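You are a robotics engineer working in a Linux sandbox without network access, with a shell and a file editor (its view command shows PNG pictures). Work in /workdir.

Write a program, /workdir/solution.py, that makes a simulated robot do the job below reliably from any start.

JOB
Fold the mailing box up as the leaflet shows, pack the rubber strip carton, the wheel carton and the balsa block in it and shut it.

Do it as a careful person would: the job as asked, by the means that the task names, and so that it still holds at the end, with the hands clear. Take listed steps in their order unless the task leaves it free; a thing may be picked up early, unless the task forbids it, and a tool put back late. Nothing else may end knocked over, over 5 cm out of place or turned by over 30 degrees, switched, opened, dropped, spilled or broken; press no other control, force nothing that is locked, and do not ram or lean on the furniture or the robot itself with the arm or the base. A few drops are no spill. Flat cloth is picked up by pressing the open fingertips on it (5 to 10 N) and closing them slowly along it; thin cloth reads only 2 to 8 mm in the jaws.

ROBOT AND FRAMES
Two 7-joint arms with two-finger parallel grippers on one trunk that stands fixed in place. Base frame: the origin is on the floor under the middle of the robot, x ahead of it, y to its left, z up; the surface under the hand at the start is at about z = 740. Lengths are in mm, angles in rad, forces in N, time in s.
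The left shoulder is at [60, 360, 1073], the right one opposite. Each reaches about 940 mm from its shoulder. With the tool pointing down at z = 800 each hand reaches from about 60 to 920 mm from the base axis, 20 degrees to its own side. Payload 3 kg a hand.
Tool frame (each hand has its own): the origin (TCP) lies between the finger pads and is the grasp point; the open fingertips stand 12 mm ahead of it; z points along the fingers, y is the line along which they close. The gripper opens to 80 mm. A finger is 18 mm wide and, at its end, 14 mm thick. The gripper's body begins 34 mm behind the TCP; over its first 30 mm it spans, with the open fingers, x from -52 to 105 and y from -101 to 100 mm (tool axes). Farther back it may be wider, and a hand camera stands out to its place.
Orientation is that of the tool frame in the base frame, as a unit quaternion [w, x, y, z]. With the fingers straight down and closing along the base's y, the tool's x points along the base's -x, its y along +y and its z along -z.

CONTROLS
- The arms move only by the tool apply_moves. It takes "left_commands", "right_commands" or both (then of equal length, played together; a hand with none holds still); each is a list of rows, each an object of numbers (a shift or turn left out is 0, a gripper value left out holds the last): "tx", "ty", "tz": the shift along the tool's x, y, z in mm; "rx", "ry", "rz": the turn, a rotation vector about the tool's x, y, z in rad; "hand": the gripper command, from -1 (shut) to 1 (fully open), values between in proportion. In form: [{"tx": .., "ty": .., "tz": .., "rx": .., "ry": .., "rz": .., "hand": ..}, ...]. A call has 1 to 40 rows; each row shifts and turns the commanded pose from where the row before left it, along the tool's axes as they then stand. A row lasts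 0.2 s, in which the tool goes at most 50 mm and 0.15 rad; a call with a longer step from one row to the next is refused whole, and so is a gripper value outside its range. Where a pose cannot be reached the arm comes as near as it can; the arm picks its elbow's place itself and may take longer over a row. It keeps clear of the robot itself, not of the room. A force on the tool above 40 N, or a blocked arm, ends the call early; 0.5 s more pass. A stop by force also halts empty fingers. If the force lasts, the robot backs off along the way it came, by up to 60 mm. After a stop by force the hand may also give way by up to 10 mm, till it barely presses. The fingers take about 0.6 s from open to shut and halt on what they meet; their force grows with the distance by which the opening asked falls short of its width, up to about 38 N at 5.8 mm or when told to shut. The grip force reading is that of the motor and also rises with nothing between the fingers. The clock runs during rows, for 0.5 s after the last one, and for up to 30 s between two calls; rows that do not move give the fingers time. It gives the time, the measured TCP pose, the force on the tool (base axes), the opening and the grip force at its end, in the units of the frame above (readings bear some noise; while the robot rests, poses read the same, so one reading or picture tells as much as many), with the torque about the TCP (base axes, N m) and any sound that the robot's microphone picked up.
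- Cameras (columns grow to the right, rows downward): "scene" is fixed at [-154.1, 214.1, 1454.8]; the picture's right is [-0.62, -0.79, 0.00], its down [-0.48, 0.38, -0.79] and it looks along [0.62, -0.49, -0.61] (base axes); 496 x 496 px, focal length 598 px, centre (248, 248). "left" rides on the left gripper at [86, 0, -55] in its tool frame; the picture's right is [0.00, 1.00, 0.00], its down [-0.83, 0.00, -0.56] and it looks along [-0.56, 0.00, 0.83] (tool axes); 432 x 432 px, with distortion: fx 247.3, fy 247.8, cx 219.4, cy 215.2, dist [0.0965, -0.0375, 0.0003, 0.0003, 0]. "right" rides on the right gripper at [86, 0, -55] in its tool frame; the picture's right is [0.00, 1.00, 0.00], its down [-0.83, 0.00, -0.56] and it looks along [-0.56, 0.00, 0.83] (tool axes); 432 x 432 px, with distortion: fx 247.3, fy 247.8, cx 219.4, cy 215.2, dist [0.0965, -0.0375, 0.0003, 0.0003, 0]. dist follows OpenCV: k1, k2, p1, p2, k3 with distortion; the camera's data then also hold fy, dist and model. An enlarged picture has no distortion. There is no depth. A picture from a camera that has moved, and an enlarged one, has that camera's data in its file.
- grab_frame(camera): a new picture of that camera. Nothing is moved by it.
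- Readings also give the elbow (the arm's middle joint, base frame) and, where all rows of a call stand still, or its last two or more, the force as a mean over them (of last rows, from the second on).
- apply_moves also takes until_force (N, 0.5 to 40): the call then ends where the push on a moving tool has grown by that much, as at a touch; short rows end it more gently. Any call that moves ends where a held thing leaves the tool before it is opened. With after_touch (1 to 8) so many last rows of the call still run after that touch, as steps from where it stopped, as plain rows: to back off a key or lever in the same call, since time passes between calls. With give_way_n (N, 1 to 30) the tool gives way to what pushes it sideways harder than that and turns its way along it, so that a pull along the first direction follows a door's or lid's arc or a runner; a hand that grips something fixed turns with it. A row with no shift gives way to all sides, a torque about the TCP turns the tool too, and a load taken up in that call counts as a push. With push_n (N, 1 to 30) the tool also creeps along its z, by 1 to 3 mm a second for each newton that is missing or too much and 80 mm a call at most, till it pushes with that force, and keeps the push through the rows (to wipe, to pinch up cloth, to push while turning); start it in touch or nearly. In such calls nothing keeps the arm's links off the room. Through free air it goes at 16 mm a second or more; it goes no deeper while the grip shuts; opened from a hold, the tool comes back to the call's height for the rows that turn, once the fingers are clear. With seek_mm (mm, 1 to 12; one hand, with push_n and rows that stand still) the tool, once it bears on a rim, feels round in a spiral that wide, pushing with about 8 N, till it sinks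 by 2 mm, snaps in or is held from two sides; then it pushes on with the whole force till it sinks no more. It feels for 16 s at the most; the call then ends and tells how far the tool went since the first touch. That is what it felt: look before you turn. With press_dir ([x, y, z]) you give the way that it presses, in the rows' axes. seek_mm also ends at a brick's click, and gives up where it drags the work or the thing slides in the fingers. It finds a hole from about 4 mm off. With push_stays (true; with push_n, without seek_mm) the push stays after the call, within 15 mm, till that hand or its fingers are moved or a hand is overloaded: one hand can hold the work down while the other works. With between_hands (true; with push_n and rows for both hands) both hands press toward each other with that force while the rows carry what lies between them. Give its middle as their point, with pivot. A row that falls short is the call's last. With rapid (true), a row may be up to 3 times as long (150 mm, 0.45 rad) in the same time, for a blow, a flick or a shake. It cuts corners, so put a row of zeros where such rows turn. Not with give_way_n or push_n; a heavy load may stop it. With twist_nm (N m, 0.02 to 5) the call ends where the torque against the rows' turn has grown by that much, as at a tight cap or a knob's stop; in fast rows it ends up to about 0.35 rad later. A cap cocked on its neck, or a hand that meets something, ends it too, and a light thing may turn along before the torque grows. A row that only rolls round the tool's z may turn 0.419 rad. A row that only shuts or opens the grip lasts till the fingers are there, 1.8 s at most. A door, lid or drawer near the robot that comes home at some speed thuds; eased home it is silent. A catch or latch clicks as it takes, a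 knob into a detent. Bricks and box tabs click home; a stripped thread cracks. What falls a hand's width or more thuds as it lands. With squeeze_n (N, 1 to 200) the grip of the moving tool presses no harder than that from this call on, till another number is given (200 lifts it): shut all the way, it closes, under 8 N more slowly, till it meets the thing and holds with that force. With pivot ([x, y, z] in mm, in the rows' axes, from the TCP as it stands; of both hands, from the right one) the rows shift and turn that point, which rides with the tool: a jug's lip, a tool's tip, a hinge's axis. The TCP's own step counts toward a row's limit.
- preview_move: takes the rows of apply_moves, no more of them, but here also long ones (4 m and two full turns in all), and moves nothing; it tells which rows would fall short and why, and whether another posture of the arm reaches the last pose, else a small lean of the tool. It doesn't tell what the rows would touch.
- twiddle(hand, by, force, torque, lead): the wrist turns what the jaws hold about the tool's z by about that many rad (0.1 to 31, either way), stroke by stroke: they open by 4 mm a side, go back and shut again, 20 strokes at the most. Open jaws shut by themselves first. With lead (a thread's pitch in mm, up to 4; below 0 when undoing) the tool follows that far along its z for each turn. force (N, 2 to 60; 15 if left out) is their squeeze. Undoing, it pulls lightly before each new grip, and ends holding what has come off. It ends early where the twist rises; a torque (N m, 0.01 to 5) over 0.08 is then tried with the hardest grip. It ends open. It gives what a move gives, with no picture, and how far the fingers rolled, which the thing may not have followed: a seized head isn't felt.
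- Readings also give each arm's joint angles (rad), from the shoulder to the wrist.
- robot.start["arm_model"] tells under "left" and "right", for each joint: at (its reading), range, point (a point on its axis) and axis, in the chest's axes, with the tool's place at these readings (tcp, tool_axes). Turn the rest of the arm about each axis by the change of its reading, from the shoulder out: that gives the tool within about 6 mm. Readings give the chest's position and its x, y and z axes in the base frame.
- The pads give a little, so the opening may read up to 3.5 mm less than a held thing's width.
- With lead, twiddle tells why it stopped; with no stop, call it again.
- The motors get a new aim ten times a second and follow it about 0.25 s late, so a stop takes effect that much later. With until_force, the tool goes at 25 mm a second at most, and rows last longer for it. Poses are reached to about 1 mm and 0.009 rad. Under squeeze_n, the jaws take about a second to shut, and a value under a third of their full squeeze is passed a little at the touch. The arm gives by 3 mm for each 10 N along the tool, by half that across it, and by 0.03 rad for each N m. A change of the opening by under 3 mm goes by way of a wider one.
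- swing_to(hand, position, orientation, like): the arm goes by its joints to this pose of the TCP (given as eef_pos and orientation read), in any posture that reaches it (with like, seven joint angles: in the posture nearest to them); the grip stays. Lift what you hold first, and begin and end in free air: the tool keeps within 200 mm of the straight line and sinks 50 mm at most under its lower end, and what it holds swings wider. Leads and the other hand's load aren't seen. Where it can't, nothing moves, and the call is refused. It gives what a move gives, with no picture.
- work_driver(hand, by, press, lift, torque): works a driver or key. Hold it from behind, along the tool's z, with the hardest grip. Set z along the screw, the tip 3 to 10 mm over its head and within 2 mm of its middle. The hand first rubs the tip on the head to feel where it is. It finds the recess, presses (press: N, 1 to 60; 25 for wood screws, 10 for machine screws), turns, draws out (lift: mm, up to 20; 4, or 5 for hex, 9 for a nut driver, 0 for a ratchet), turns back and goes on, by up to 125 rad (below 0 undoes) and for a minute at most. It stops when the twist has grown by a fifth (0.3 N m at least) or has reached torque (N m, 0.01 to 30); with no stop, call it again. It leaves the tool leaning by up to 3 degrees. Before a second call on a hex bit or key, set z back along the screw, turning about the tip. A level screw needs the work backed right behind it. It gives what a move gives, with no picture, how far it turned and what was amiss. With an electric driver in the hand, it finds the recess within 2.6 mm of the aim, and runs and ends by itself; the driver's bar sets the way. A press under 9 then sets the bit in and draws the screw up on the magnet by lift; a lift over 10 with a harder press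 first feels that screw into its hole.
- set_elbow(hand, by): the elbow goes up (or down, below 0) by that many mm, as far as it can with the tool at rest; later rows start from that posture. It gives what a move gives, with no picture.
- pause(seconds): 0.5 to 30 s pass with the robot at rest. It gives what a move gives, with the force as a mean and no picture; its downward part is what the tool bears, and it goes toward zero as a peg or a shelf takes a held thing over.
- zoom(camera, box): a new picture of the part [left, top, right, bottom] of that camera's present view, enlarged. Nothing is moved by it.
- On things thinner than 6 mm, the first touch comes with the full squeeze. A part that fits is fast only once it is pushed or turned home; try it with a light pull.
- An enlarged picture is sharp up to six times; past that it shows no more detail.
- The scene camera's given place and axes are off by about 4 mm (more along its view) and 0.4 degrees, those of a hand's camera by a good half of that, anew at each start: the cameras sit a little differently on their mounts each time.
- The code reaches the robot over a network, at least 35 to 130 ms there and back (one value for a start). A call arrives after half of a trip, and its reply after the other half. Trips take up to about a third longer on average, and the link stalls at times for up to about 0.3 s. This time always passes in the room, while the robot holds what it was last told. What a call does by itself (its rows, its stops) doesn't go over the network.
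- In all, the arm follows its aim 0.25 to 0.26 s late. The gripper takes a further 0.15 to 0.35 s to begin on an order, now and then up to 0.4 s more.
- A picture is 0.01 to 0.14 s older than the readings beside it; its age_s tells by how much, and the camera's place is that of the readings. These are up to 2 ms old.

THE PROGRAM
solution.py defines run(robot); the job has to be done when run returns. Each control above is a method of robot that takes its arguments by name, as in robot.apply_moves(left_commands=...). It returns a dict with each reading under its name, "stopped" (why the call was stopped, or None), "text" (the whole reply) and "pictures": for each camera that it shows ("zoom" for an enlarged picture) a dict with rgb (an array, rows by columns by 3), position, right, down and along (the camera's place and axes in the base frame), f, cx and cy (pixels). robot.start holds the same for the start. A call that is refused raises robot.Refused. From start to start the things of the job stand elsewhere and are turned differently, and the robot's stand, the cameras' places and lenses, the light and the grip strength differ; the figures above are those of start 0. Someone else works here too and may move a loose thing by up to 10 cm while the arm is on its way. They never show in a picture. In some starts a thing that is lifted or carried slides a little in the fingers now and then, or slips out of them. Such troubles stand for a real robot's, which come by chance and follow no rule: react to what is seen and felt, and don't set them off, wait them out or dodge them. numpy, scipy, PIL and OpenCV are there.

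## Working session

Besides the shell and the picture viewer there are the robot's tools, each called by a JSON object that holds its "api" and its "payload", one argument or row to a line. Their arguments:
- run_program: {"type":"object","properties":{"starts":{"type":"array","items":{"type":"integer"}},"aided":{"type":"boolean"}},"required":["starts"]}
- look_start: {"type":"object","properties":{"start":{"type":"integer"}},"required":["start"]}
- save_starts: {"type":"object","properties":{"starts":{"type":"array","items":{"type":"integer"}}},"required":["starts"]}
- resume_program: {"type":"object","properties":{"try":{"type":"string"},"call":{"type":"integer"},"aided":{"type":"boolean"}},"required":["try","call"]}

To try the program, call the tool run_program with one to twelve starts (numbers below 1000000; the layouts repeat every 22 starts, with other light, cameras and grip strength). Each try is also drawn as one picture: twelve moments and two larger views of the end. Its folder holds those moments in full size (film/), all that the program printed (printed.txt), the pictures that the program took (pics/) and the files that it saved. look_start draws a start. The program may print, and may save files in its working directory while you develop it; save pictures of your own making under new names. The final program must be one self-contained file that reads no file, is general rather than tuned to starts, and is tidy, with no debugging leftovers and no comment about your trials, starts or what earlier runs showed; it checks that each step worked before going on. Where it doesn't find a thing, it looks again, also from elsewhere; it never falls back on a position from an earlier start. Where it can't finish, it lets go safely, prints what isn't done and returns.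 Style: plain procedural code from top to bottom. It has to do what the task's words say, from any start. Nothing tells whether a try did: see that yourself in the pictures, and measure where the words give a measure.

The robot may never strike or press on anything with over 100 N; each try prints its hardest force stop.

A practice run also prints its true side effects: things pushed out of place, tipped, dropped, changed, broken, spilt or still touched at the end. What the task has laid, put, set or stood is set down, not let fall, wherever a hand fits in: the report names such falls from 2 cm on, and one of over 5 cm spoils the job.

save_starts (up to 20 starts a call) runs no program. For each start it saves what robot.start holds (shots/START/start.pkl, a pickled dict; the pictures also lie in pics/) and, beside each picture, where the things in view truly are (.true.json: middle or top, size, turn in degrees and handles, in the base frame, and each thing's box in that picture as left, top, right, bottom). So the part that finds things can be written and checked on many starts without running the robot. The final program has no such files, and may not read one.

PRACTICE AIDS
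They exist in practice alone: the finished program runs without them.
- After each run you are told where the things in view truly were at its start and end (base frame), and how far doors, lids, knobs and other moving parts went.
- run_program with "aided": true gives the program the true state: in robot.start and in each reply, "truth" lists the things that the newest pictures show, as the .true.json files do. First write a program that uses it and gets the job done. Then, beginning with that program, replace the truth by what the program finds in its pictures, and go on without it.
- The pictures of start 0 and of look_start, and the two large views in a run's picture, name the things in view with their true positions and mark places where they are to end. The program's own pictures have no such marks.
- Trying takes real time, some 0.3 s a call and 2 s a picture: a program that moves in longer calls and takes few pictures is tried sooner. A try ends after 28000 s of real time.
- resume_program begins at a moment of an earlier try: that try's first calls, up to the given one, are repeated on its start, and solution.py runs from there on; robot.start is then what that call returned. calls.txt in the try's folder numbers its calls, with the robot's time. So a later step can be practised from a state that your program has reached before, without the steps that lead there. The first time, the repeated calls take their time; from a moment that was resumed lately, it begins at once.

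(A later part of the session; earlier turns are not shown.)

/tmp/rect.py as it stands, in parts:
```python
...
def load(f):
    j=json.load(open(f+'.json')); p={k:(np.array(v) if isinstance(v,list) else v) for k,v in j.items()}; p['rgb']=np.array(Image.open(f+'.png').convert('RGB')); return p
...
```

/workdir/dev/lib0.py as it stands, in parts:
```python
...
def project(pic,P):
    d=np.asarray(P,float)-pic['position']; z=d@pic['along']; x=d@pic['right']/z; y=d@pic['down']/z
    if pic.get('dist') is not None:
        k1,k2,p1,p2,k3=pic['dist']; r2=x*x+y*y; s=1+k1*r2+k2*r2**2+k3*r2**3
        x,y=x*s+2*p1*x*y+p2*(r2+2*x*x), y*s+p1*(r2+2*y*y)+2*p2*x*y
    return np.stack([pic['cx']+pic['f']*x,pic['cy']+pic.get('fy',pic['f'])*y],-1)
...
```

{"api": "run_program", "payload": {
  "starts": [9,11],
  "aided": true
}}

```text
start 9: the program ran to its end; ended at 287 s after 129 calls; force stops 39, the hardest at 64 N; side effects: none; picture: runs/021_start9/film.png
truly, at the start (base frame, mm): mailing box middle [555.0, 170.0, 741.0], turned -6.0 degrees; rubber strip carton middle [435.0, -98.0, 754.0], turned -69.0 degrees; mailing box inside top [555.0, 172.0, 743.0], turned -6.0 degrees; wheel carton middle [573.0, -171.0, 753.0], turned 136.0 degrees; balsa block middle [555.0, -82.0, 752.0], turned 163.0 degrees; mailing box back wall middle [565.0, 271.0, 741.0], turned to -0.0 degrees (shut 90.0, open 0.0); mailing box lid middle [574.0, 367.0, 741.0], turned to 0.0 degrees (shut 90.0, open 0.0); mailing box right back ear middle [683.0, 259.0, 741.0], turned to 0.0 degrees (shut 90.0, open 0.0); mailing box right lid wing middle [683.0, 359.0, 741.0], turned to 0.0 degrees (shut 90.0, open 0.0); mailing box left back ear middle [446.0, 283.0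, 741.0], turned to 0.0 degrees (shut 90.0, open 0.0); mailing box left lid wing middle [466.0, 381.0, 741.0], turned to 0.0 degrees (shut 90.0, open 0.0); polishing cloth middle [443.0, -361.0, 754.0], its own corners [[332.0, -288.0, 755.0], [358.0, -375.0, 741.0], [558.0, -382.0, 741.0], [502.0, -273.0, 741.0]], 38% lying open; mailing box lid flap middle [583.0, 459.0, 741.0], turned to 0.0 degrees (shut 90.0, open 0.0); mailing box right side middle [673.0, 158.0, 741.0], turned to 0.0 degrees (shut 90.0, open 0.0); mailing box left side middle [436.0, 182.0, 741.0], turned to 0.0 degrees (shut 90.0, open 0.0); box leaflet middle [827.0, 112.0, 873.0], turned -97.0 degrees
truly, at the end (base frame, mm): mailing box middle [555.0, 170.0, 741.0], turned -6.0 degrees; rubber strip carton middle [435.0, -98.0, 754.0], turned -69.0 degrees; mailing box inside top [555.0, 172.0, 743.0], turned -6.0 degrees; wheel carton middle [573.0, -171.0, 753.0], turned 136.0 degrees; balsa block middle [555.0, -82.0, 752.0], turned 163.0 degrees; mailing box front wall middle [544.0, 69.0, 741.0], turned to -0.0 degrees (shut 90.0, open 0.0); mailing box wall top middle [542.0, 43.0, 741.0], turned to -0.0 degrees (shut 90.0, open 0.0); mailing box inner wall middle [539.0, 18.0, 741.0], turned to 0.0 degrees (shut 90.0, open 0.0); mailing box right front ear middle [663.0, 54.0, 741.0], turned to -0.0 degrees (shut 90.0, open 0.0); mailing box right side middle [673.0, 158.0, 741.0], turned to 0.0 degrees (shut 90.0, open 0.0); mailing box left front ear middle [426.0, 78.0, 741.0], turned to -0.0 degrees (shut 90.0, open 0.0); mailing box left side middle [436.0, 182.0, 741.0], turned to 0.0 degrees (shut 90.0, open 0.0); mailing box back wall middle [565.0, 271.0, 741.0], turned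 to -0.0 degrees (shut 90.0, open 0.0); mailing box right back ear middle [683.0, 259.0, 741.0], turned to 0.0 degrees (shut 90.0, open 0.0); box leaflet middle [827.0, 113.0, 873.0], turned -98.0 degrees; mailing box left back ear middle [446.0, 283.0, 741.0], turned to 0.0 degrees (shut 90.0, open 0.0)
truly, parts that move: mailing box back wall turns from 90 (shut) to 0 (open) degrees: -0 at the start, -0 to -0 on the way, -0 at the end; mailing box lid turns from 90 (shut) to 0 (open) degrees: 0 at the start, 0 to 0 on the way, 0 at the end; mailing box right back ear turns from 90 (shut) to 0 (open) degrees: 0 at the start, 0 to 0 on the way, 0 at the end; mailing box right lid wing turns from 90 (shut) to 0 (open) degrees: 0 at the start, 0 to 0 on the way, 0 at the end; mailing box left back ear turns from 90 (shut) to 0 (open) degrees: 0 at the start, 0 to 0 on the way, 0 at the end; mailing box left lid wing turns from 90 (shut) to 0 (open) degrees: 0 at the start, 0 to 0 on the way, 0 at the end; mailing box lid flap turns from 90 (shut) to 0 (open) degrees: 0 at the start, 0 to 0 on the way, 0 at the end; mailing box right side turns from 90 (shut) to 0 (open) degrees: 0 at the start, 0 to 0 on the way, 0 at the end
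  stopped: stopped in row 7 (left hand): the force on the tool passed its limit at 43 N (the readings are from after the stop) (hand on the other arm); the commanded pose is now the measured one
  stopped: stopped in row 6 (left hand): the force on the tool passed its limit at 40 N (the readings are from after the stop) (hand on the other arm); the commanded pose is now the measured one
  stopped: stopped in row 7 (right hand): the force on the tool passed its limit at 46 N (the readings are from after the stop) (hand on the other arm); the commanded pose is now the measured one
  stopped: stopped in row 7 (right hand): the force on the tool passed its limit at 40 N (the readings are from after the stop) (hand on the other arm); the commanded pose is now the measured one
  stopped: stopped in row 6 (right hand): the force on the tool passed its limit at 40 N (the readings are from after the stop); the commanded pose is now the measured one
  stopped: stopped in row 6 (right hand): the force on the tool passed its limit at 61 N (the readings are from after the stop) (hand on the other arm); the commanded pose is now the measured one
  stopped: stopped in row 7 (right hand): the force on the tool passed its limit at 54 N (the readings are from after the stop) (hand on the other arm); the commanded pose is now the measured one
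  stopped: stopped in row 7 (right hand): the force on the tool passed its limit at 58 N (the readings are from after the stop) (hand on the other arm); the commanded pose is now the measured one

start 11: the program ran to its end; ended at 302 s after 129 calls; force stops 40, the hardest at 101 N; side effects: none; picture: runs/021_start11/film.png
truly, at the start (base frame, mm): mailing box middle [481.0, 175.0, 741.0], turned -1.0 degrees; rubber strip carton middle [535.0, -68.0, 754.0], turned -123.0 degrees; mailing box inside top [481.0, 177.0, 743.0], turned -1.0 degrees; wheel carton middle [304.0, -21.0, 753.0], turned 162.0 degrees; balsa block middle [542.0, -167.0, 752.0], turned 14.0 degrees; mailing box back wall middle [483.0, 277.0, 741.0], turned to -0.0 degrees (shut 90.0, open 0.0); mailing box lid middle [485.0, 373.0, 741.0], turned to 0.0 degrees (shut 90.0, open 0.0); mailing box right back ear middle [602.0, 274.0, 741.0], turned to 0.0 degrees (shut 90.0, open 0.0); mailing box right lid wing middle [594.0, 374.0, 741.0], turned to 0.0 degrees (shut 90.0, open 0.0); polishing cloth middle [393.0, -311.0, 754.0], its own corners [[281.0, -238.0, 755.0], [308.0, -325.0, 741.0], [507.0, -332.0, 741.0], [452.0, -223.0, 741.0]], 38% lying open; mailing box inner wall middle [477.0, 22.0, 741.0], turned to 0.0 degrees (shut 90.0, open 0.0); mailing box left back ear middle [364.0, 279.0, 741.0], turned to 0.0 degrees (shut 90.0, open 0.0); mailing box left lid wing middle [376.0, 378.0, 741.0], turned to 0.0 degrees (shut 90.0, open 0.0); mailing box lid flap middle [487.0, 465.0, 741.0], turned to 0.0 degrees (shut 90.0, open 0.0); mailing box wall top middle [478.0, 47.0, 741.0], turned to -0.0 degrees (shut 90.0, open 0.0); mailing box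 right side middle [600.0, 173.0, 741.0], turned to 0.0 degrees (shut 90.0, open 0.0)
truly, at the end (base frame, mm): mailing box middle [481.0, 175.0, 741.0], turned -1.0 degrees; rubber strip carton middle [535.0, -68.0, 754.0], turned -123.0 degrees; mailing box inside top [481.0, 177.0, 743.0], turned -1.0 degrees; wheel carton middle [304.0, -21.0, 753.0], turned 162.0 degrees; balsa block middle [542.0, -167.0, 752.0], turned 14.0 degrees; mailing box right front ear middle [597.0, 68.0, 741.0], turned to -0.0 degrees (shut 90.0, open 0.0); mailing box right side middle [600.0, 173.0, 741.0], turned to 0.0 degrees (shut 90.0, open 0.0); mailing box front wall middle [479.0, 73.0, 741.0], turned to -0.0 degrees (shut 90.0, open 0.0); mailing box wall top middle [478.0, 47.0, 741.0], turned to -0.0 degrees (shut 90.0, open 0.0); mailing box inner wall middle [477.0, 22.0, 741.0], turned to 0.0 degrees (shut 90.0, open 0.0); box leaflet middle [778.0, 156.0, 873.0], turned -82.0 degrees; mailing box right back ear middle [602.0, 274.0, 741.0], turned to 0.0 degrees (shut 90.0, open 0.0); mailing box back wall middle [483.0, 277.0, 741.0], turned to -0.0 degrees (shut 90.0, open 0.0); mailing box left front ear middle [360.0, 73.0, 741.0], turned to -0.0 degrees (shut 90.0, open 0.0); mailing box left side middle [362.0, 178.0, 741.0], turned to 0.0 degrees (shut 90.0, open 0.0); mailing box right lid wing middle [594.0, 374.0, 741.0], turned to 0.0 degrees (shut 90.0, open 0.0)
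truly, parts that move: mailing box back wall turns from 90 (shut) to 0 (open) degrees: -0 at the start, -0 to -0 on the way, -0 at the end; mailing box lid turns from 90 (shut) to 0 (open) degrees: 0 at the start, 0 to 0 on the way, 0 at the end; mailing box right back ear turns from 90 (shut) to 0 (open) degrees: 0 at the start, 0 to 0 on the way, 0 at the end; mailing box right lid wing turns from 90 (shut) to 0 (open) degrees: 0 at the start, 0 to 0 on the way, 0 at the end; mailing box inner wall turns from 90 (shut) to 0 (open) degrees: 0 at the start, 0 to 0 on the way, 0 at the end; mailing box left back ear turns from 90 (shut) to 0 (open) degrees: 0 at the start, 0 to 0 on the way, 0 at the end; mailing box left lid wing turns from 90 (shut) to 0 (open) degrees: 0 at the start, 0 to 0 on the way, 0 at the end; mailing box lid flap turns from 90 (shut) to 0 (open) degrees: 0 at the start, 0 to 0 on the way, 0 at the end
in row 6 (right hand): the force on the tool passed its limit at 51 N (the readings are from after the stop) (hand on the other arm); the commanded pose is now the measured one
  stopped: stopped in row 6 (right hand): the force on the tool passed its limit at 46 N (the readings are from after the stop) (hand on the other arm); the commanded pose is now the measured one
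  stopped: stopped in row 7 (left hand): the force on the tool passed its limit at 51 N (the readings are from after the stop) (hand on the other arm); the commanded pose is now the measured one
  stopped: stopped in row 7 (right hand): the force on the tool passed its limit at 57 N (the readings are from after the stop) (hand on the other arm); the commanded pose is now the measured one
  stopped: stopped in row 5 (left hand): the force on the tool passed its limit at 40 N (the readings are from after the stop) (hand on the other arm); the commanded pose is now the measured one
  stopped: stopped in row 7 (right hand): the force on the tool passed its limit at 57 N (the readings are from after the stop) (hand on the other arm); the commanded pose is now the measured one
  stopped: stopped in row 7 (left hand): the force on the tool passed its limit at 40 N (the readings are from after the stop) (hand on the other arm); the commanded pose is now the measured one
  stopped: stopped in row 6 (left hand): the force on the tool passed its limit at 52 N (the readings are from after the stop) (hand on the other arm); the commanded pose is now the measured one
  stopped: stopped in row 6 (right hand): the force on the tool passed its limit at 47 N (the readings are from after the stop) (hand on the other arm); the commanded pose is now the measured one
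  stopped: stopped in row 7 (right hand): the force on the tool passed its limit at 51 N (the readings are from after the stop) (hand on the other arm); the commanded pose is now the measured one
  stopped: stopped in row 7 (left hand): the force on the tool passed its limit at 49 N (the readings are from after the stop); the commanded pose is now the measured one
  stopped: stopped in row 7 (right hand): the force on the tool passed its limit at 48 N (the readings are from after the stop) (hand on the other arm); the commanded pose is now the measured one
  stopped: stopped in row 7 (right hand): the force on the tool passed its limit at 60 N (the readings are from after the stop) (hand on the other arm); the commanded pose is now the measured one
```

```bash
ls -la /workdir/runs/02[12]*
```

```text
/workdir/runs/021_start11:
total 1304
drwxr-xr-x  4 agent agent    4096 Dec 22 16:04 .
drwxr-xr-x 22 agent agent    4096 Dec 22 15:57 ..
-rw-r--r--  1 agent agent   54450 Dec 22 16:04 arms.json
-rw-r--r--  1 agent agent    2938 Jan  1  1970 calls.txt
drwxr-xr-x  2 agent agent    4096 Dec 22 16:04 film
-rw-r--r--  1 agent agent 1234127 Jan  1  1970 film.png
drwxr-xr-x  2 agent agent    4096 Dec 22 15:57 pics
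-rw-r--r--  1 agent agent    2519 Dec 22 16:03 printed.txt
-rw-r--r--  1 agent agent   12998 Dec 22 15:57 solution.py

/workdir/runs/021_start9:
total 1324
drwxr-xr-x  4 agent agent    4096 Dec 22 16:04 .
drwxr-xr-x 22 agent agent    4096 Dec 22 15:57 ..
-rw-r--r--  1 agent agent   55797 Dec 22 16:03 arms.json
-rw-r--r--  1 agent agent    2936 Jan  1  1970 calls.txt
drwxr-xr-x  2 agent agent    4096 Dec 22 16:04 film
-rw-r--r--  1 agent agent 1255029 Jan  1  1970 film.png
drwxr-xr-x  2 agent agent    4096 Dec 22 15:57 pics
-rw-r--r--  1 agent agent    1542 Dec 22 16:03 printed.txt
-rw-r--r--  1 agent agent   12998 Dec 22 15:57 solution.py
```

```bash
cd /workdir/dev; cat > kin.py <<'EOF'
import numpy as np, pickle, json
from scipy.spatial.transform import Rotation as Rot
np.set_printoptions(precision=2, suppress=True, linewidth=170)
SIGN={'left':np.array([-1,1,-1,-1,-1,-1,-1.]),'right':np.array([1,1,1,-1,1,-1,1.])}
DH=[(0,0,0),(0,0,-90),(0,316,90),(82.5,0,90),(-82.5,384,-90),(0,0,90),(88,0,90)]
def panda(h,q):
    q=np.array(q,float)*SIGN[h]; q[5]+=np.pi; return q
def frames(h,q):
    q=panda(h,q); T=np.eye(4); T[:3,3]=(60,360 if h=='left' else -360,1073); out=[]
    for (a,d,al),t in zip(DH,q):
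        ca,sa,c,s=np.cos(np.radians(al)),np.sin(np.radians(al)),np.cos(t),np.sin(t)
        T=T@np.array([[c,-s,0,a],[s*ca,c*ca,-sa,-d*sa],[s*sa,c*sa,ca,d*ca],[0,0,0,1]]); out.append(T)
    return out
if __name__=='__main__':
    L=json.load(open('../runs/021_start9/arms.json'))
    for e in L[:10]:
        for h in ('left','right'):
            F=frames(h,e[h]['q']); o=e[h]['o']; R=Rot.from_quat([*o[1:],o[0]]).as_matrix()
            print(e['tag'],h[0],np.array(e[h]['q']),np.array(e[h]['e']),'elb err',F[3][:3,3]-e[h]['e'],'tcp',F[6][:3,:3].T@(e[h]['p']-F[6][:3,3]),np.degrees(Rot.from_matrix(F[6][:3,:3].T@R).as_rotvec()))
    import collections
    for r in (9,11):
        L=json.load(open(f'../runs/021_start{r}/arms.json'))
        print(collections.Counter((e['tag'],e['short'] and e['short'][0].split(':')[2].split(';')[0]) for e in L))
EOF
python3 kin.py; cut -c1-170 ../runs/021_start11/printed.txt | awk '{print $NF, $0}' | grep -o '([a-z ]*);' | sort | uniq -c
```

```text
start l [ 0.08 -0.06  0.03  2.19  0.    1.01  0.11] [ 120.8  354.  1392.7] elb err [ 1.21 -1.47  0.86] tcp [  0.06  -0.31 206.86] [  0.04   0.03 179.95]
start r [ 0.13 -0.11  0.1   2.24  0.01  1.01  0.22] [ 103.7 -345.  1395. ] elb err [ 1.12 -0.95  1.2 ] tcp [ -0.04  -0.05 207.85] [   0.11    0.05 -180.  ]
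free l [ 0.19  0.    0.07  2.61 -0.01  0.53 -1.31] [ 141.9  338.3 1388.6] elb err [-1.2   0.47  0.15] tcp [  0.27   0.01 207.45] [   0.02    0.07 -179.88]
free r [ 0.2   0.01  0.05  2.62 -0.    0.52 -1.32] [ 142.2 -337.  1389.2] elb err [-0.82 -1.87 -0.62] tcp [  0.47  -0.72 207.17] [  0.01  -0.03 179.84]
elbow l [-1.33  0.47  1.51  2.56 -0.77  0.7  -0.77] [ 175.4  483.5 1349.8] elb err [-0.59  0.02  2.89] tcp [ -0.69   0.43 207.48] [ -0.12   0.02 179.96]
elbow r [ 0.2   0.01  0.05  2.62 -0.    0.52 -1.31] [ 141.6 -336.2 1390.7] elb err [-0.22 -2.67 -2.12] tcp [  0.67  -0.42 206.79] [  0.06  -0.11 179.93]
elbow l [-1.33  0.47  1.51  2.56 -0.77  0.7  -0.77] [ 175.4  483.5 1349.8] elb err [-0.84 -0.41  3.18] tcp [  0.5   -0.24 206.65] [  0.17  -0.01 179.89]
elbow r [-1.33  0.47  1.51  2.57 -0.78  0.7  -0.76] [ 172.5 -484.4 1354.2] elb err [ 1.96  0.39 -1.59] tcp [ -0.1   -0.22 207.15] [  0.13   0.04 179.96]
free l [-1.29  0.47  1.46  2.53 -0.77  0.71 -0.78] [ 180.5  480.2 1350.5] elb err [0.73 1.96 0.06] tcp [ -0.28   0.4  207.33] [  0.05   0.09 179.96]
free r [-1.29  0.47  1.46  2.54 -0.77  0.71 -0.78] [ 181.9 -482.6 1351.3] elb err [-0.49 -0.24 -1.11] tcp [ -0.57   0.39 207.09] [  -0.01    0.14 -179.92]
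free l [-1.13  0.4   1.56  2.6  -0.7   0.66 -0.55] [ 186.6  438.9 1364. ] elb err [ 0.63 -1.69 -0.29] tcp [  0.21  -0.12 207.03] [ -0.04  -0.02 179.98]
free r [-1.11  0.41  1.54  2.6  -0.7   0.66 -0.55] [ 191.4 -434.9 1362.3] elb err [-0.78 -1.93  0.01] tcp [  0.11   0.48 206.85] [   0.11   -0.01 -179.89]
free l [-1.3   0.47  1.48  2.53 -0.76  0.72 -0.78] [ 179.3  483.9 1350.5] elb err [-0.46 -0.67  0.62] tcp [  0.22   0.58 207.32] [  0.06   0.09 179.93]
free r [-1.29  0.47  1.47  2.53 -0.76  0.71 -0.78] [ 177.7 -481.2 1351.2] elb err [ 2.85 -0.7  -0.22] tcp [  0.23  -0.15 207.08] [  0.11  -0.17 179.87]
free l [-1.13  0.4   1.57  2.6  -0.69  0.66 -0.55] [ 183.3  436.4 1365. ] elb err [ 3.62 -0.44 -0.82] tcp [  0.13   0.07 207.25] [   0.06   -0.1  -179.92]
free r [-1.14  0.4   1.57  2.61 -0.7   0.66 -0.56] [ 190.4 -438.8 1366.2] elb err [-3.74  1.36 -2.3 ] tcp [ -0.06   0.75 206.94] [ -0.14  -0.08 179.96]
free l [-1.28  0.47  1.46  2.53 -0.76  0.71 -0.78] [ 182.1  480.4 1352.4] elb err [-0.58  0.33 -1.34] tcp [  0.11  -0.36 206.67] [  0.17  -0.08 179.85]
free r [-1.28  0.47  1.46  2.53 -0.76  0.71 -0.78] [ 182.  -481.9 1352.1] elb err [-0.32  0.63 -1.34] tcp [  0.11  -0.36 207.47] [  -0.1     0.16 -179.98]
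free l [-1.11  0.4   1.55  2.6  -0.69  0.66 -0.56] [ 185.8  435.7 1364.6] elb err [ 3.11 -1.51 -0.84] tcp [ -0.15  -0.38 206.97] [ -0.04  -0.05 179.96]
free r [-1.11  0.4   1.54  2.6  -0.7   0.66 -0.56] [ 189.1 -435.  1359.6] elb err [ 0.73 -0.53  3.4 ] tcp [ -0.18  -0.37 207.37] [   0.04    0.05 -179.97]
Counter({('free', None): 59, ('near', ' the arm would meet the other arm'): 51, ('near', None): 9, ('free', ' joint 4 at its end (1 is at the shoulder)'): 5, ('elbow', None): 2, ('free', " the arm would meet the robot's body"): 2, ('start', None): 1, ('free', ' the arm would meet the other arm'): 1})
Counter({('free', None): 64, ('near', ' the arm would meet the other arm'): 47, ('near', None): 13, ('free', ' joint 4 at its end (1 is at the shoulder)'): 3, ('elbow', None): 2, ('start', None): 1})
     12 (hand on the other arm);
      1 (the readings are from after the stop);
```

```bash
cd /workdir/dev; cat > body.py <<'EOF'
from kin import *
# link index (0..6), centre, radius
SPH=[(2,0,0,-60,58),(2,0,0,-110,60),(2,82,60,0,56),(2,82,20,0,56),
(3,0,0,20,56),(3,0,0,60,56),(3,-82,100,0,58),(3,-82,60,0,56),
(4,0,30,0,52),(4,0,80,0,50),(4,0,0,-220,56),(4,0,45,-180,45),(4,0,75,-135,34),(4,0,85,-90,33),(4,0,90,-50,34),(4,0,-10,0,52),
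(5,88,36,0,46),(5,88,0,0,46),(5,88,-20,0,45),(5,44,0,0,48),(6,0,0,75,46)]
HAND=[(0,y,z,r) for y in (-74,-45,-15,15,45,74) for z,r in ((-58,27),(-80,27))]+[(-62,0,-122,24),(86,0,-58,22),(60,0,-72,14),(38,0,-85,14),(0,0,0,16),(0,0,-22,22)]
def spheres(h,q,mirror=False):
    F=frames(h,q); out=[]
    for i,x,y,z,r in SPH:
        if mirror:
            if i in(2,4): y=-y
            if i==3: z=-z
        out.append([*(F[i]@[x,y,z,1])[:3],r])
    for x,y,z,r in HAND: out.append([*(F[6]@[-x,-y,z+207,1])[:3],r])
    return np.array(out)
def gap(a,b):
    d=np.linalg.norm(a[:,None,:3]-b[None,:,:3],axis=2)-a[:,None,3]-b[None,:,3]
    i,j=np.unravel_index(d.argmin(),d.shape); return d[i,j],i,j
if __name__=='__main__':
    import cv2
    from lib0 import project
    ims=[]
    for n in (0,3,9,13,5,16):
        s=pickle.load(open(f'../shots/{n}/start.pkl','rb')); pic=s['pictures']['scene']; im=cv2.resize(pic['rgb'][...,::-1].copy(),None,fx=1.2,fy=1.2)
        for h in('left','right'):
            for p in spheres(h,s[h+'_joint angles']):
                z=(p[:3]-pic['position'])@pic['along']
                if z>50: u,v=project(pic,p[:3])*1.2; cv2.circle(im,(int(u),int(v)),int(1.2*pic['f']*p[3]/z),(0,0,255) if h=='left' else (255,0,0),1)
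        ims.append(im)
    cv2.imwrite('/tmp/a.png',np.vstack([np.hstack(ims[:3]),np.hstack(ims[3:])]))
    for ml,mr in((0,0),(1,0),(0,1)):
        D=[]
        for r in (9,11):
            for e in json.load(open(f'../runs/021_start{r}/arms.json')):
                if e['tag']=='near' and e['short']: D.append(gap(spheres('left',e['left']['q'],ml),spheres('right',e['right']['q'],mr)))
        print(ml,mr,np.percentile([d[0] for d in D],[0,10,25,50,75,90,100]))
        if not ml and not mr: print(sorted((round(d[0]),int(d[1]),int(d[2])) for d in D))
EOF
python3 body.py
```

```text
0 0 [-34.3 -21.7  -7.9  -0.9   5.   17.   72.4]
[(-34, 33, 33), (-29, 22, 33), (-27, 33, 20), (-27, 33, 20), (-26, 33, 20), (-25, 22, 33), (-23, 22, 33), (-22, 22, 33), (-22, 22, 33), (-22, 33, 32), (-22, 33, 32), (-21, 33, 33), (-20, 22, 33), (-20, 31, 33), (-20, 33, 32), (-19, 33, 32), (-17, 22, 33), (-16, 33, 22), (-15, 33, 33), (-14, 33, 27), (-12, 33, 32), (-10, 21, 33), (-9, 31, 33), (-9, 33, 32), (-8, 21, 29), (-6, 33, 20), (-6, 33, 22), (-6, 33, 32), (-6, 33, 33), (-6, 33, 33), (-5, 22, 31), (-5, 33, 32), (-5, 33, 32), (-4, 21, 30), (-4, 21, 31), (-4, 22, 23), (-4, 22, 31), (-4, 23, 32), (-4, 33, 32), (-3, 21, 30), (-3, 22, 21), (-3, 22, 31), (-3, 22, 33), (-3, 33, 33), (-2, 22, 33), (-2, 33, 32), (-1, 21, 31), (-1, 22, 33), (-1, 22, 33), (-1, 24, 33), (-1, 32, 31), (-1, 33, 32), (0, 22, 33), (0, 22, 33), (1, 22, 33), (1, 32, 31), (2, 21, 32), (2, 22, 33), (2, 22, 33), (2, 31, 38), (2, 33, 22), (3, 21, 31), (3, 21, 32), (3, 21, 33), (3, 22, 33), (3, 23, 31), (4, 33, 20), (5, 21, 22), (5, 21, 22), (5, 21, 31), (5, 21, 31), (5, 21, 32), (5, 22, 31), (5, 31, 38), (5, 32, 31), (5, 33, 32), (6, 21, 32), (6, 32, 23), (6, 32, 31), (6, 33, 22), (7, 22, 31), (8, 22, 33), (8, 22, 33), (8, 33, 20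), (9, 23, 31), (10, 33, 32), (12, 22, 33), (16, 29, 31), (20, 29, 32), (22, 33, 22), (25, 23, 31), (25, 23, 31), (27, 5, 13), (35, 15, 9), (41, 21, 21), (51, 15, 9), (70, 5, 11), (72, 15, 9)]
1 0 [-34.3 -21.7  -7.9  -1.1   4.8   8.4  25.3]
0 1 [-34.3 -21.7  -7.9  -0.9   5.   17.   84.1]
```

View /tmp/a.png

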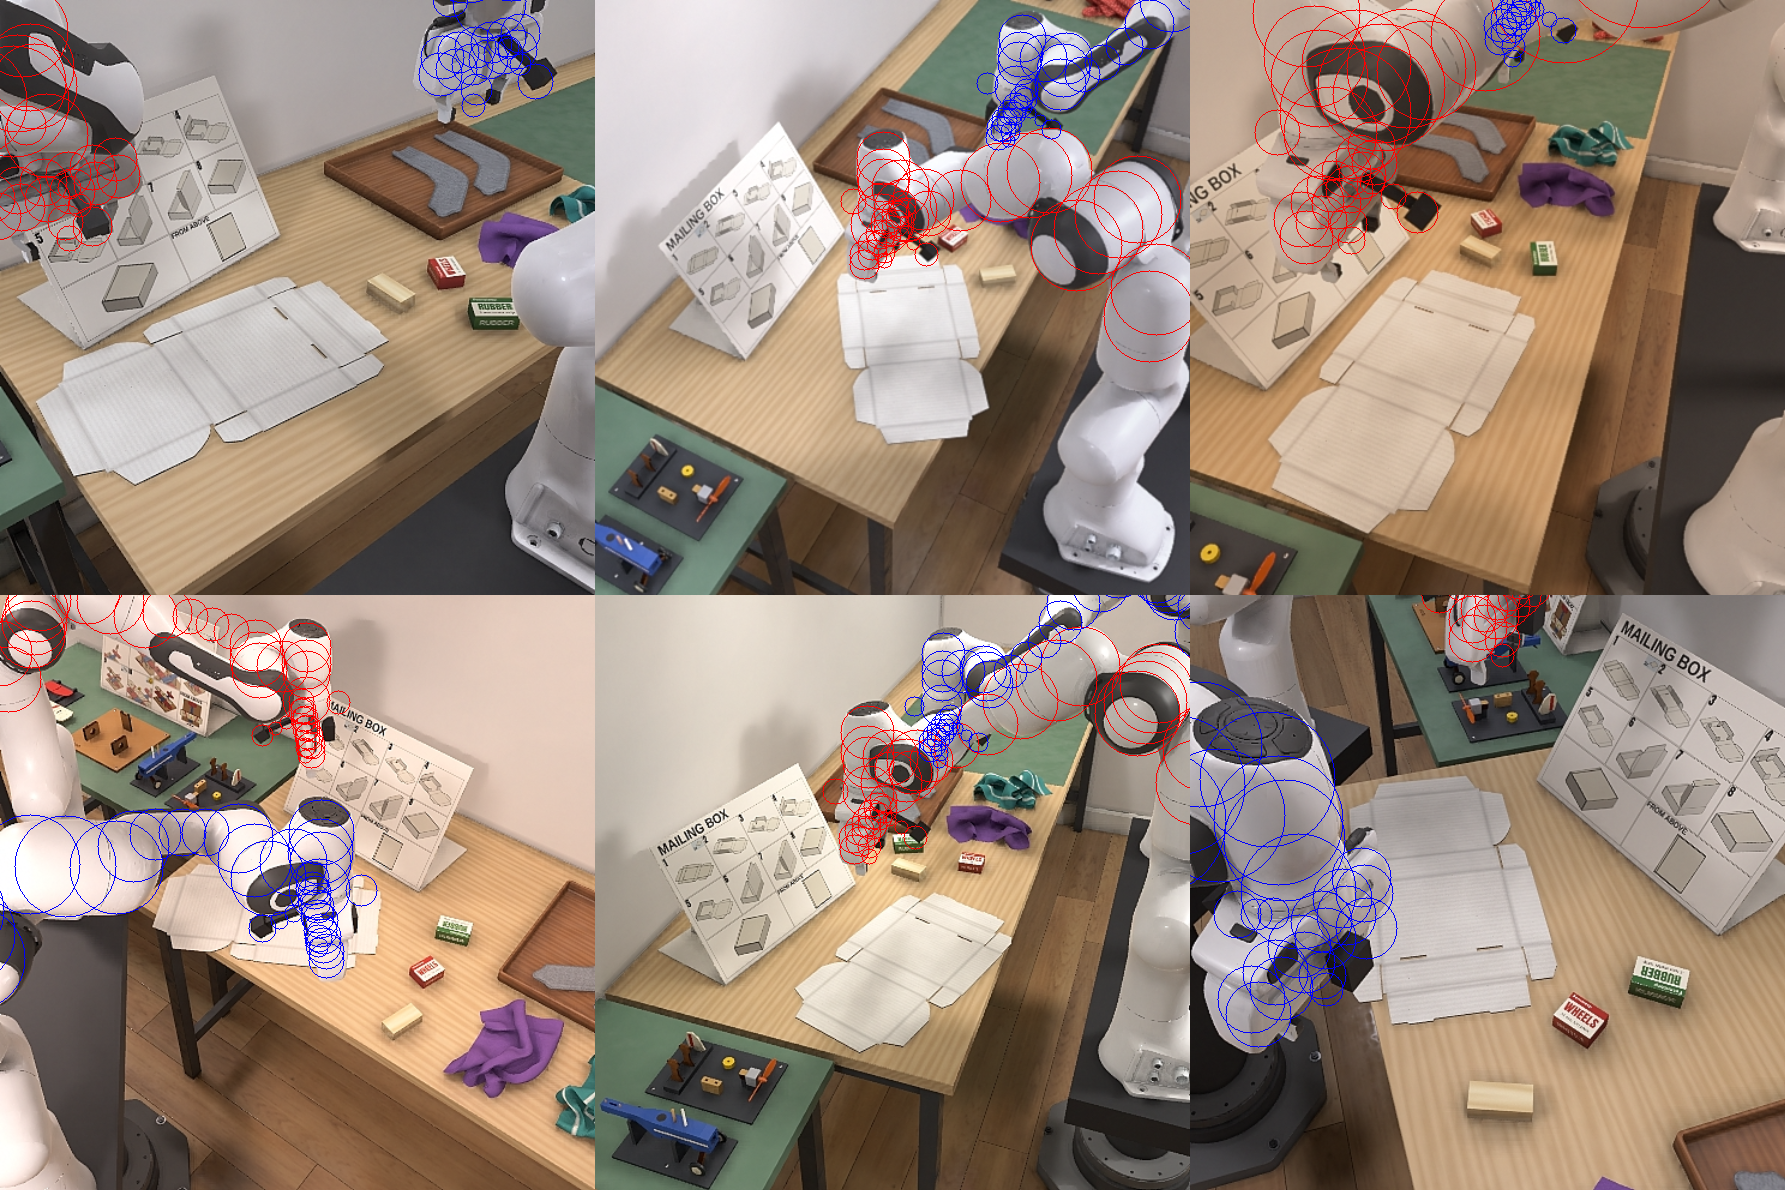

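```bash
cd /workdir/dev; cat > /tmp/fit.py <<'EOF'
import sys; sys.path.insert(0,'/workdir/dev')
import body; from body import *
from scipy.optimize import least_squares
E=[e for r in (9,11) for e in json.load(open(f'/workdir/runs/021_start{r}/arms.json')) if e['tag']=='near' and e['short']]
def res(p):
    body.HAND=[(0,y*p[6]/74,z,p[7]) for y in (-74,-45,-15,15,45,74) for z in (-58,-80)]+[(p[0],0,p[1],p[2]),(p[3],0,p[4],p[5]),(86,0,-58,22),(60,0,-72,14),(38,0,-85,14),(0,0,0,16),(0,0,-22,22)]
    return np.array([gap(spheres('left',e['left']['q'],1),spheres('right',e['right']['q'],0))[0] for e in E])
p0=np.array([-35,-65,20,-35,-95,22,74,27.])
f=least_squares(lambda p:np.r_[res(p),(p-p0)*0.2],p0,loss='soft_l1',f_scale=4,diff_step=1e-2,max_nfev=25)
print(f.x); print(np.sort(res(f.x)).round())
EOF
python3 /tmp/fit.py; cat /tmp/ortho.py | head -40
```

```text
[-38.33 -59.86  18.78 -37.91 -75.96  18.64  81.05  24.68]
[-10.  -7.  -6.  -6.  -6.  -6.  -5.  -5.  -5.  -5.  -4.  -4.  -4.  -4.  -4.  -3.  -3.  -3.  -3.  -3.  -3.  -3.  -3.  -3.  -2.  -2.  -2.  -2.  -2.  -2.  -2.  -1.  -1.
  -1.  -1.  -1.  -1.  -1.  -1.  -0.  -0.  -0.  -0.  -0.  -0.   0.   0.   0.   0.   1.   1.   1.   1.   1.   1.   1.   1.   2.   2.   2.   2.   2.   2.   2.   2.   2.
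   3.   3.   3.   3.   3.   3.   3.   3.   3.   3.   4.   4.   4.   5.   5.   5.   5.   5.   6.   6.   6.   7.   7.   7.   8.  10.  10.  11.  12.  13.  15.  15.]
import sys,pickle; sys.path.insert(0,'/workdir/dev')
from lib0 import *
tiles=[]
for i in range(22):
    s=pickle.load(open(f'shots/{i}/start.pkl','rb'))
    k=5.0
    xs=np.arange(1250,50,-k); ys=np.arange(650,-850,-k)
    Y,X=np.meshgrid(ys,xs); P=np.stack([X,Y,np.full_like(X,740)],-1)
    out=np.zeros(X.shape+(3,),np.uint8)
    for c in ('scene','left','right'):
        pic=s['pictures'][c]; uv=project(pic,P).astype(np.float32); n=pic['rgb'].shape[0]
        d=P-pic['position']; z=d@pic['along']; ok=(z>0)&(np.abs(d@pic['right'])<z)&(np.abs(d@pic['down'])<z)&(uv>0).all(-1)&(uv<n).all(-1)
        if c!='scene': ok&=uv[...,1]<275
        im=cv2.remap(pic['rgb'],uv[...,0],uv[...,1],cv2.INTER_LINEAR); out[ok]=im[ok]
    for y in (-500,0,500): cv2.line(out,(int((650-y)/k),0),(int((650-y)/k),240),(0,0,255),1)
    for x in (500,1000): cv2.line(out,(0,int((1250-x)/k)),(300,int((1250-x)/k)),(0,0,255),1)
    cv2.putText(out,str(i),(3,15),0,0.6,(255,255,0),2); tiles.append(out)
while len(tiles)%5: tiles.append(np.zeros_like(out))
Image.fromarray(np.vstack([np.hstack(tiles[i:i+5]) for i in range(0,len(tiles),5)])).save('/tmp/a.png')
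```

```bash
cd /workdir; sed -i 's/^HAND=.*/HAND=[(0,y,z,25) for y in (-81,-49,-16,16,49,81) for z in (-58,-80)]+[(-38,0,-60,19),(-38,0,-76,19),(86,0,-58,22),(60,0,-72,14),(38,0,-85,14),(0,0,0,16),(0,0,-22,22)]/' dev/body.py; python3 /tmp/ortho.py; python3 - <<'EOF'
import json,glob
for i in range(22):
    T={}
    for f in glob.glob(f'/workdir/shots/{i}/pics/*.true.json'):
        j=json.load(open(f)); j=j if isinstance(j,list) else j.get('things',j)
        for t in j: T[t['name']]=t
    g=lambda n:(f"({T[n]['centre'][0]:.0f},{T[n]['centre'][1]:.0f},{T[n].get('yaw',0):.0f})" if n in T else '-')
    print(i,'box',g('mailing box'),'leaf',g('box leaflet'),'R',g('rubber strip carton'),'W',g('wheel carton'),'B',g('balsa block'),'cloth',g('polishing cloth'))
EOF
```

```text
0 box (507,-232,-5) leaf - R (337,-560,-128) W (457,-584,-27) B (475,-472,-179) cloth -
1 box (621,83,15) leaf (812,371,-50) R (818,-62,15) W (897,-212,-26) B (766,-232,70) cloth -
2 box (524,206,15) leaf - R (699,-30,109) W (518,-177,-87) B (470,-57,-93) cloth (493,-311,0)
3 box (547,98,34) leaf - R (710,-109,88) W (553,-148,-106) B (416,-88,-142) cloth (493,-311,0)
4 box (387,-299,9) leaf - R (518,-603,160) W (345,-527,-77) B (335,-656,127) cloth -
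5 box (510,196,-17) leaf - R (663,-158,25) W (496,-127,-176) B (625,-51,170) cloth (493,-311,0)
6 box (459,-314,6) leaf - R (416,-618,-166) W (324,-628,-174) B (573,-593,42) cloth -
7 box (571,80,27) leaf - R (788,122,-59) W (846,-42,134) B (753,-106,84) cloth -
8 box (570,191,15) leaf - R (450,-222,86) W (640,-182,-121) B (498,-122,-174) cloth -
9 box (555,170,-6) leaf (827,112,-97) R (435,-98,-69) W (573,-171,136) B (555,-82,163) cloth (443,-361,0)
10 box (545,-247,6) leaf - R (636,-514,-114) W (530,-509,99) B (429,-513,-158) cloth -
11 box (481,175,-1) leaf - R (535,-68,-123) W (304,-21,162) B (542,-167,14) cloth (393,-311,0)
12 box (489,-255,20) leaf - R (512,-609,177) W (618,-506,86) B (342,-562,-109) cloth (393,-761,0)
13 box (544,217,75) leaf (759,470,-50) R (865,116,153) W (782,15,27) B (706,-98,28) cloth -
14 box (584,175,35) leaf (802,395,-49) R (860,87,169) W (805,-58,-33) B (741,-143,-84) cloth -
15 box (576,118,67) leaf - R (838,-14,171) W (832,123,-59) B (661,-175,-10) cloth -
16 box (522,160,37) leaf (738,488,-27) R (836,184,-172) W (767,80,-11) B (729,-65,-156) cloth -
17 box (615,152,84) leaf - R (898,109,123) W (690,-63,-153) B (818,-98,-44) cloth -
18 box (481,-321,-12) leaf - R (644,-500,96) W (350,-562,-170) B (571,-578,75) cloth -
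19 box (595,86,78) leaf - R (860,123,51) W (892,-113,-139) B (807,-181,24) cloth -
20 box (564,-282,1) leaf - R (636,-536,-111) W (543,-567,154) B (398,-425,125) cloth (443,-761,0)
21 box (531,131,30) leaf (749,411,-62) R (876,113,-149) W (803,-33,125) B (746,-63,138) cloth -
```

View /tmp/a.png

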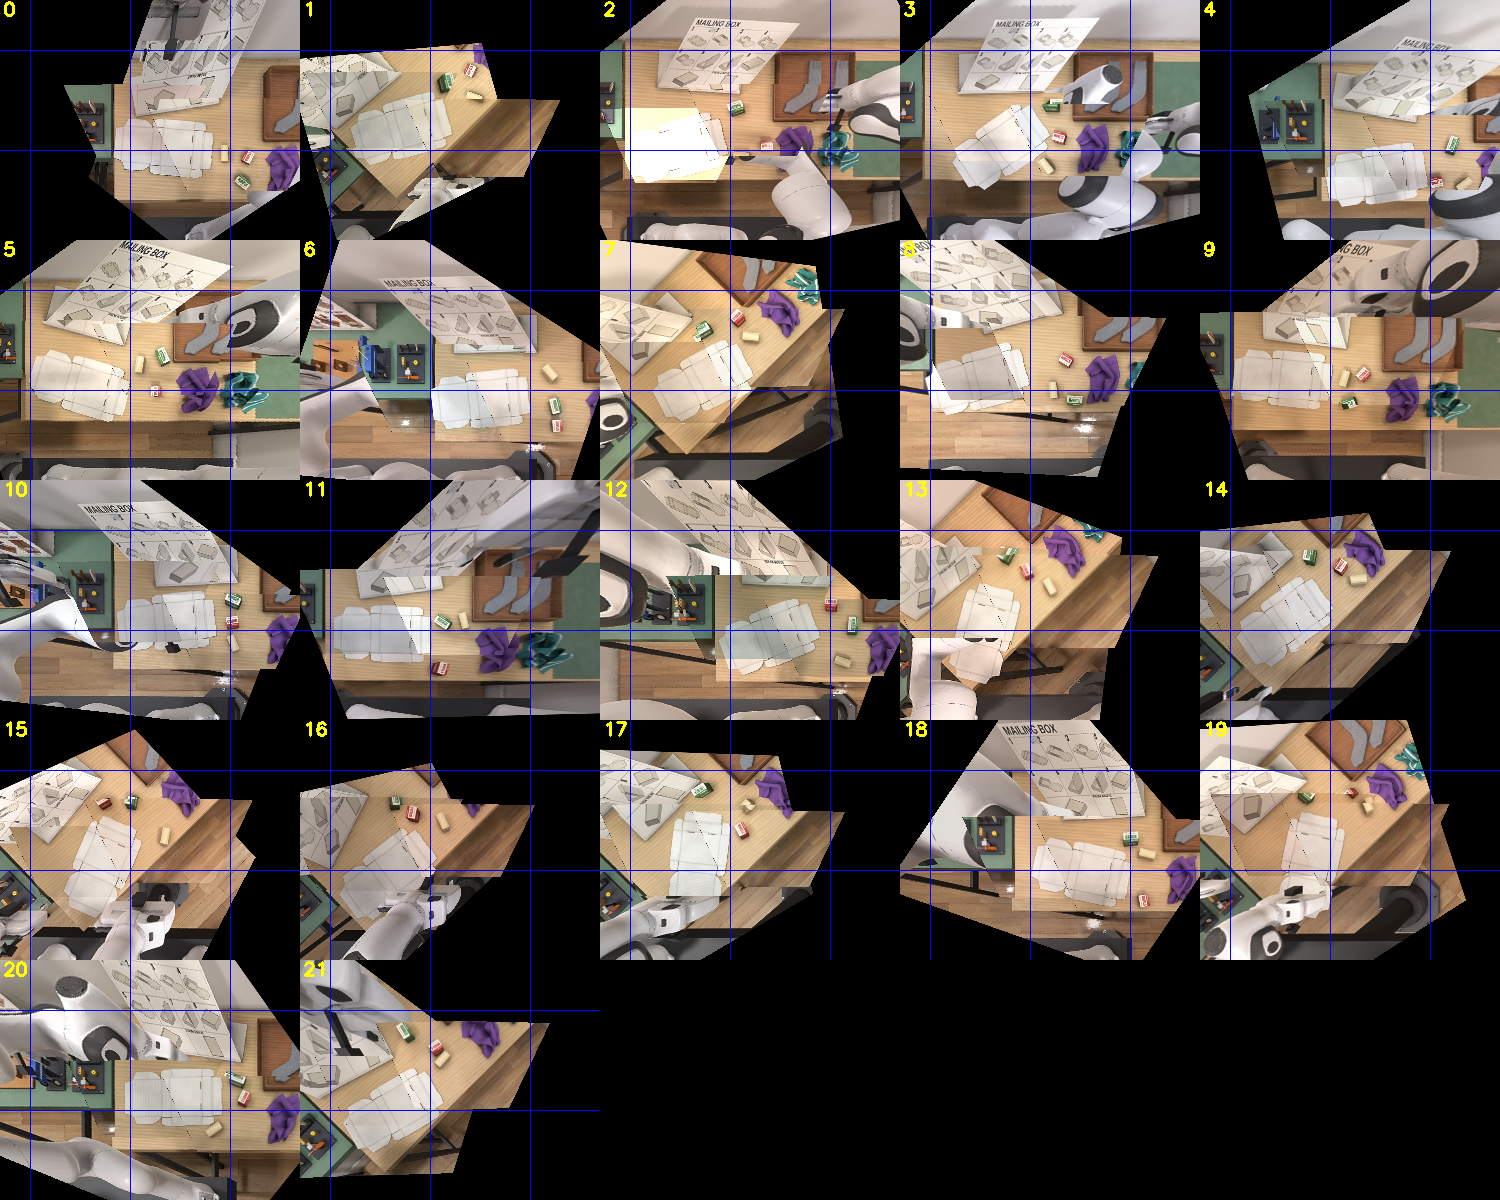

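```bash
cd /workdir/dev; cat > arm.py <<'EOF'
import numpy as np
from scipy.spatial.transform import Rotation as Rot
SIDE={'left':1,'right':-1}
DH=[(0,0,0),(0,0,-90),(0,316,90),(82.5,0,90),(-82.5,384,-90),(0,0,90),(88,0,90)]
LOW=np.array([-2.86,-1.72,-2.86,0.1,-2.86,-0.57,-3.64]); HIGH=np.array([2.86,1.72,2.86,3.03,2.86,3.12,2.07])
SGN=np.array([1,1,1,-1,1,-1,1.])
BALLS=np.array([(2,0,0,-60,58),(2,0,0,-110,60),(2,82,60,0,56),(2,82,20,0,56),
(3,0,0,20,56),(3,0,0,60,56),(3,-82,100,0,58),(3,-82,60,0,56),
(4,0,30,0,52),(4,0,80,0,50),(4,0,0,-220,56),(4,0,45,-180,45),(4,0,75,-135,34),(4,0,85,-90,33),(4,0,90,-50,34),(4,0,-10,0,52),
(5,88,36,0,46),(5,88,0,0,46),(5,88,-20,0,45),(5,44,0,0,48),(6,0,0,75,46)]
+[(7,0,y,z,25) for y in (-81,-49,-16,16,49,81) for z in (-58,-80)]+[(7,-38,0,-60,19),(7,-38,0,-76,19),(7,86,0,-58,22),(7,60,0,-72,14),(7,38,0,-85,14),(7,0,0,0,16),(7,0,0,-22,22)],float)
def links(h,q):
    """frames of the seven links and the tool; the left arm is the right one's mirror image"""
    T=np.eye(4); T[:3,3]=(60,-360,1073); out=[]
    for (a,d,al),t in zip(DH,q*SGN+[0,0,0,0,0,np.pi,0]):
        ca,sa,c,s=(al==0)*1.,al/90,np.cos(t),np.sin(t)
        T=T@np.array([[c,-s,0,a],[s*ca,c*ca,-sa,-d*sa],[s*sa,c*sa,ca,d*ca],[0,0,0,1]]); out.append(T)
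    out.append(T@np.array([[-1,0,0,0],[0,-1,0,0],[0,0,1,207.],[0,0,0,1]])); out=np.array(out)
    if h=='left': out[:,1,:]*=-1; out[7,:3,1]*=-1
    return out
def balls(h,q):
    F=links(h,q)[BALLS[:,0].astype(int)]
    return np.c_[np.einsum('nij,nj->ni',F[:,:3,:3],BALLS[:,1:4])+F[:,:3,3],BALLS[:,4]]
def gap(a,b): return (np.linalg.norm(a[:,None,:3]-b[None,:,:3],axis=2)-a[:,None,3]-b[None,:,3]).min()
def rotvec(M):
    w=np.array([M[2,1]-M[1,2],M[0,2]-M[2,0],M[1,0]-M[0,1]])/2; s=np.linalg.norm(w)
    return w if s<1e-9 else w/s*np.arctan2(s,(np.trace(M)-1)/2)
def swivel(h,F):
    s,e,w=F[0,:3,3],F[3,:3,3],F[5,:3,3]; a=(w-s)/np.linalg.norm(w-s)
    out=np.cross([0,0,1],a)*SIDE[h]; out/=np.linalg.norm(out); up=np.cross(a,out)*SIDE[h]
    return np.degrees(np.arctan2((e-s)@out,(e-s)@up))
def ik(h,q,pose,sw=None,n=60):
    q=np.array(q,float)
    for i in range(n):
        F=links(h,q); e=np.r_[(pose[0]-F[7,:3,3])/1000,rotvec(pose[1]@F[7,:3,:3].T)]
        ds=0 if sw is None else np.radians(sw-swivel(h,F))
        err=np.linalg.norm(e[:3])*1000+np.linalg.norm(e[3:])*200
        if err<0.5 and abs(ds)<0.02: break
        A=F[:7,:3,2]*SGN[:,None]*-SIDE[h]
        J=np.r_[np.cross(A,F[7,:3,3]-F[:7,:3,3]).T/1000,A.T]
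        k=min(1,0.05/max(np.linalg.norm(e[:3]),1e-9),0.2/max(np.linalg.norm(e[3:]),1e-9))
        P=J.T@np.linalg.inv(J@J.T+1e-4*np.eye(6)); dq=P@(e*k)
        if sw is not None:
            a=F[5,:3,3]-F[0,:3,3]; a/=np.linalg.norm(a); r=F[3,:3,3]-F[0,:3,3]; t=np.cross(a,r)*-SIDE[h]
            g=np.r_[np.cross(A[:3],r)@t/(t@t),0,0,0,0]; nl=g-P@J@g
            dq+=nl*np.clip(ds,-0.15,0.15)/max(g@nl,0.02)
        q=np.clip(q+dq,LOW,HIGH)
    return q,err
EOF
cat > /tmp/t.py <<'EOF'
import sys,json,time; sys.path.insert(0,'/workdir/dev')
from arm import *
np.set_printoptions(precision=2, suppress=True, linewidth=170)
L=json.load(open('/workdir/runs/021_start11/arms.json'))
def pose(e): o=e['o']; return np.array(e['p']),Rot.from_quat([*o[1:],o[0]]).as_matrix()
E=[];t=time.time()
for a,b in zip(L[:-1],L[1:]):
    for h in SIDE:
        if b['tag']=='elbow' or np.linalg.norm(np.array(a[h]['p'])-b[h]['p'])<30: continue
        q,err=ik(h,a[h]['q'],pose(b[h])); E.append((swivel(h,links(h,q)),swivel(h,links(h,np.array(b[h]['q']))),err))
E=np.array(E); print(time.time()-t,len(E),np.percentile(E[:,0]-E[:,1],[0,10,50,90,100]),E[:,2].max()); print(E[::6,1])
for h in SIDE:
    for sw in (0,30,60):
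        q,err=ik(h,L[3][h]['q'],pose(L[3][h]),sw); print(h,q,err,swivel(h,links(h,q)))
EOF
python3 /tmp/t.py
```

```text
0.2494056224822998 192 [-94.49  -5.13  -0.17   2.49 111.79] 606.7022409906549
[  0.01  23.77  41.45  43.3   42.1   46.48  -0.7    6.74  11.17 -24.38  -5.46  33.68   8.87  19.74  15.18  28.86  14.26  16.22  16.67  57.93  15.21  22.75  20.97  25.57
  14.38  25.65  36.42  60.37 -64.89 -31.38 -11.97 -13.92]
left [-0.89  0.01  1.14  2.61 -0.02  0.52 -1.3 ] 0.48393904603286686 0.6006843424982712
left [-1.33  0.52  1.5   2.55 -0.84  0.74 -0.73] 0.0017060866207342217 30.037141771787375
left [-1.35  1.05  1.56  2.5  -1.25  1.15 -0.49] 0.0022418878833008644 60.06120735324381
right [ 1.81  0.   -1.56  2.62  0.01  0.52 -1.32] 0.11856975939117576 -0.0978410131459108
right [ 1.8  -0.53 -1.63  2.56 -0.84  0.74 -0.73] 0.01684992525766243 30.117894063207377
right [ 1.78 -1.05 -1.58  2.51 -1.25  1.15 -0.49] 0.0028549899687883426 60.070747043198566
```

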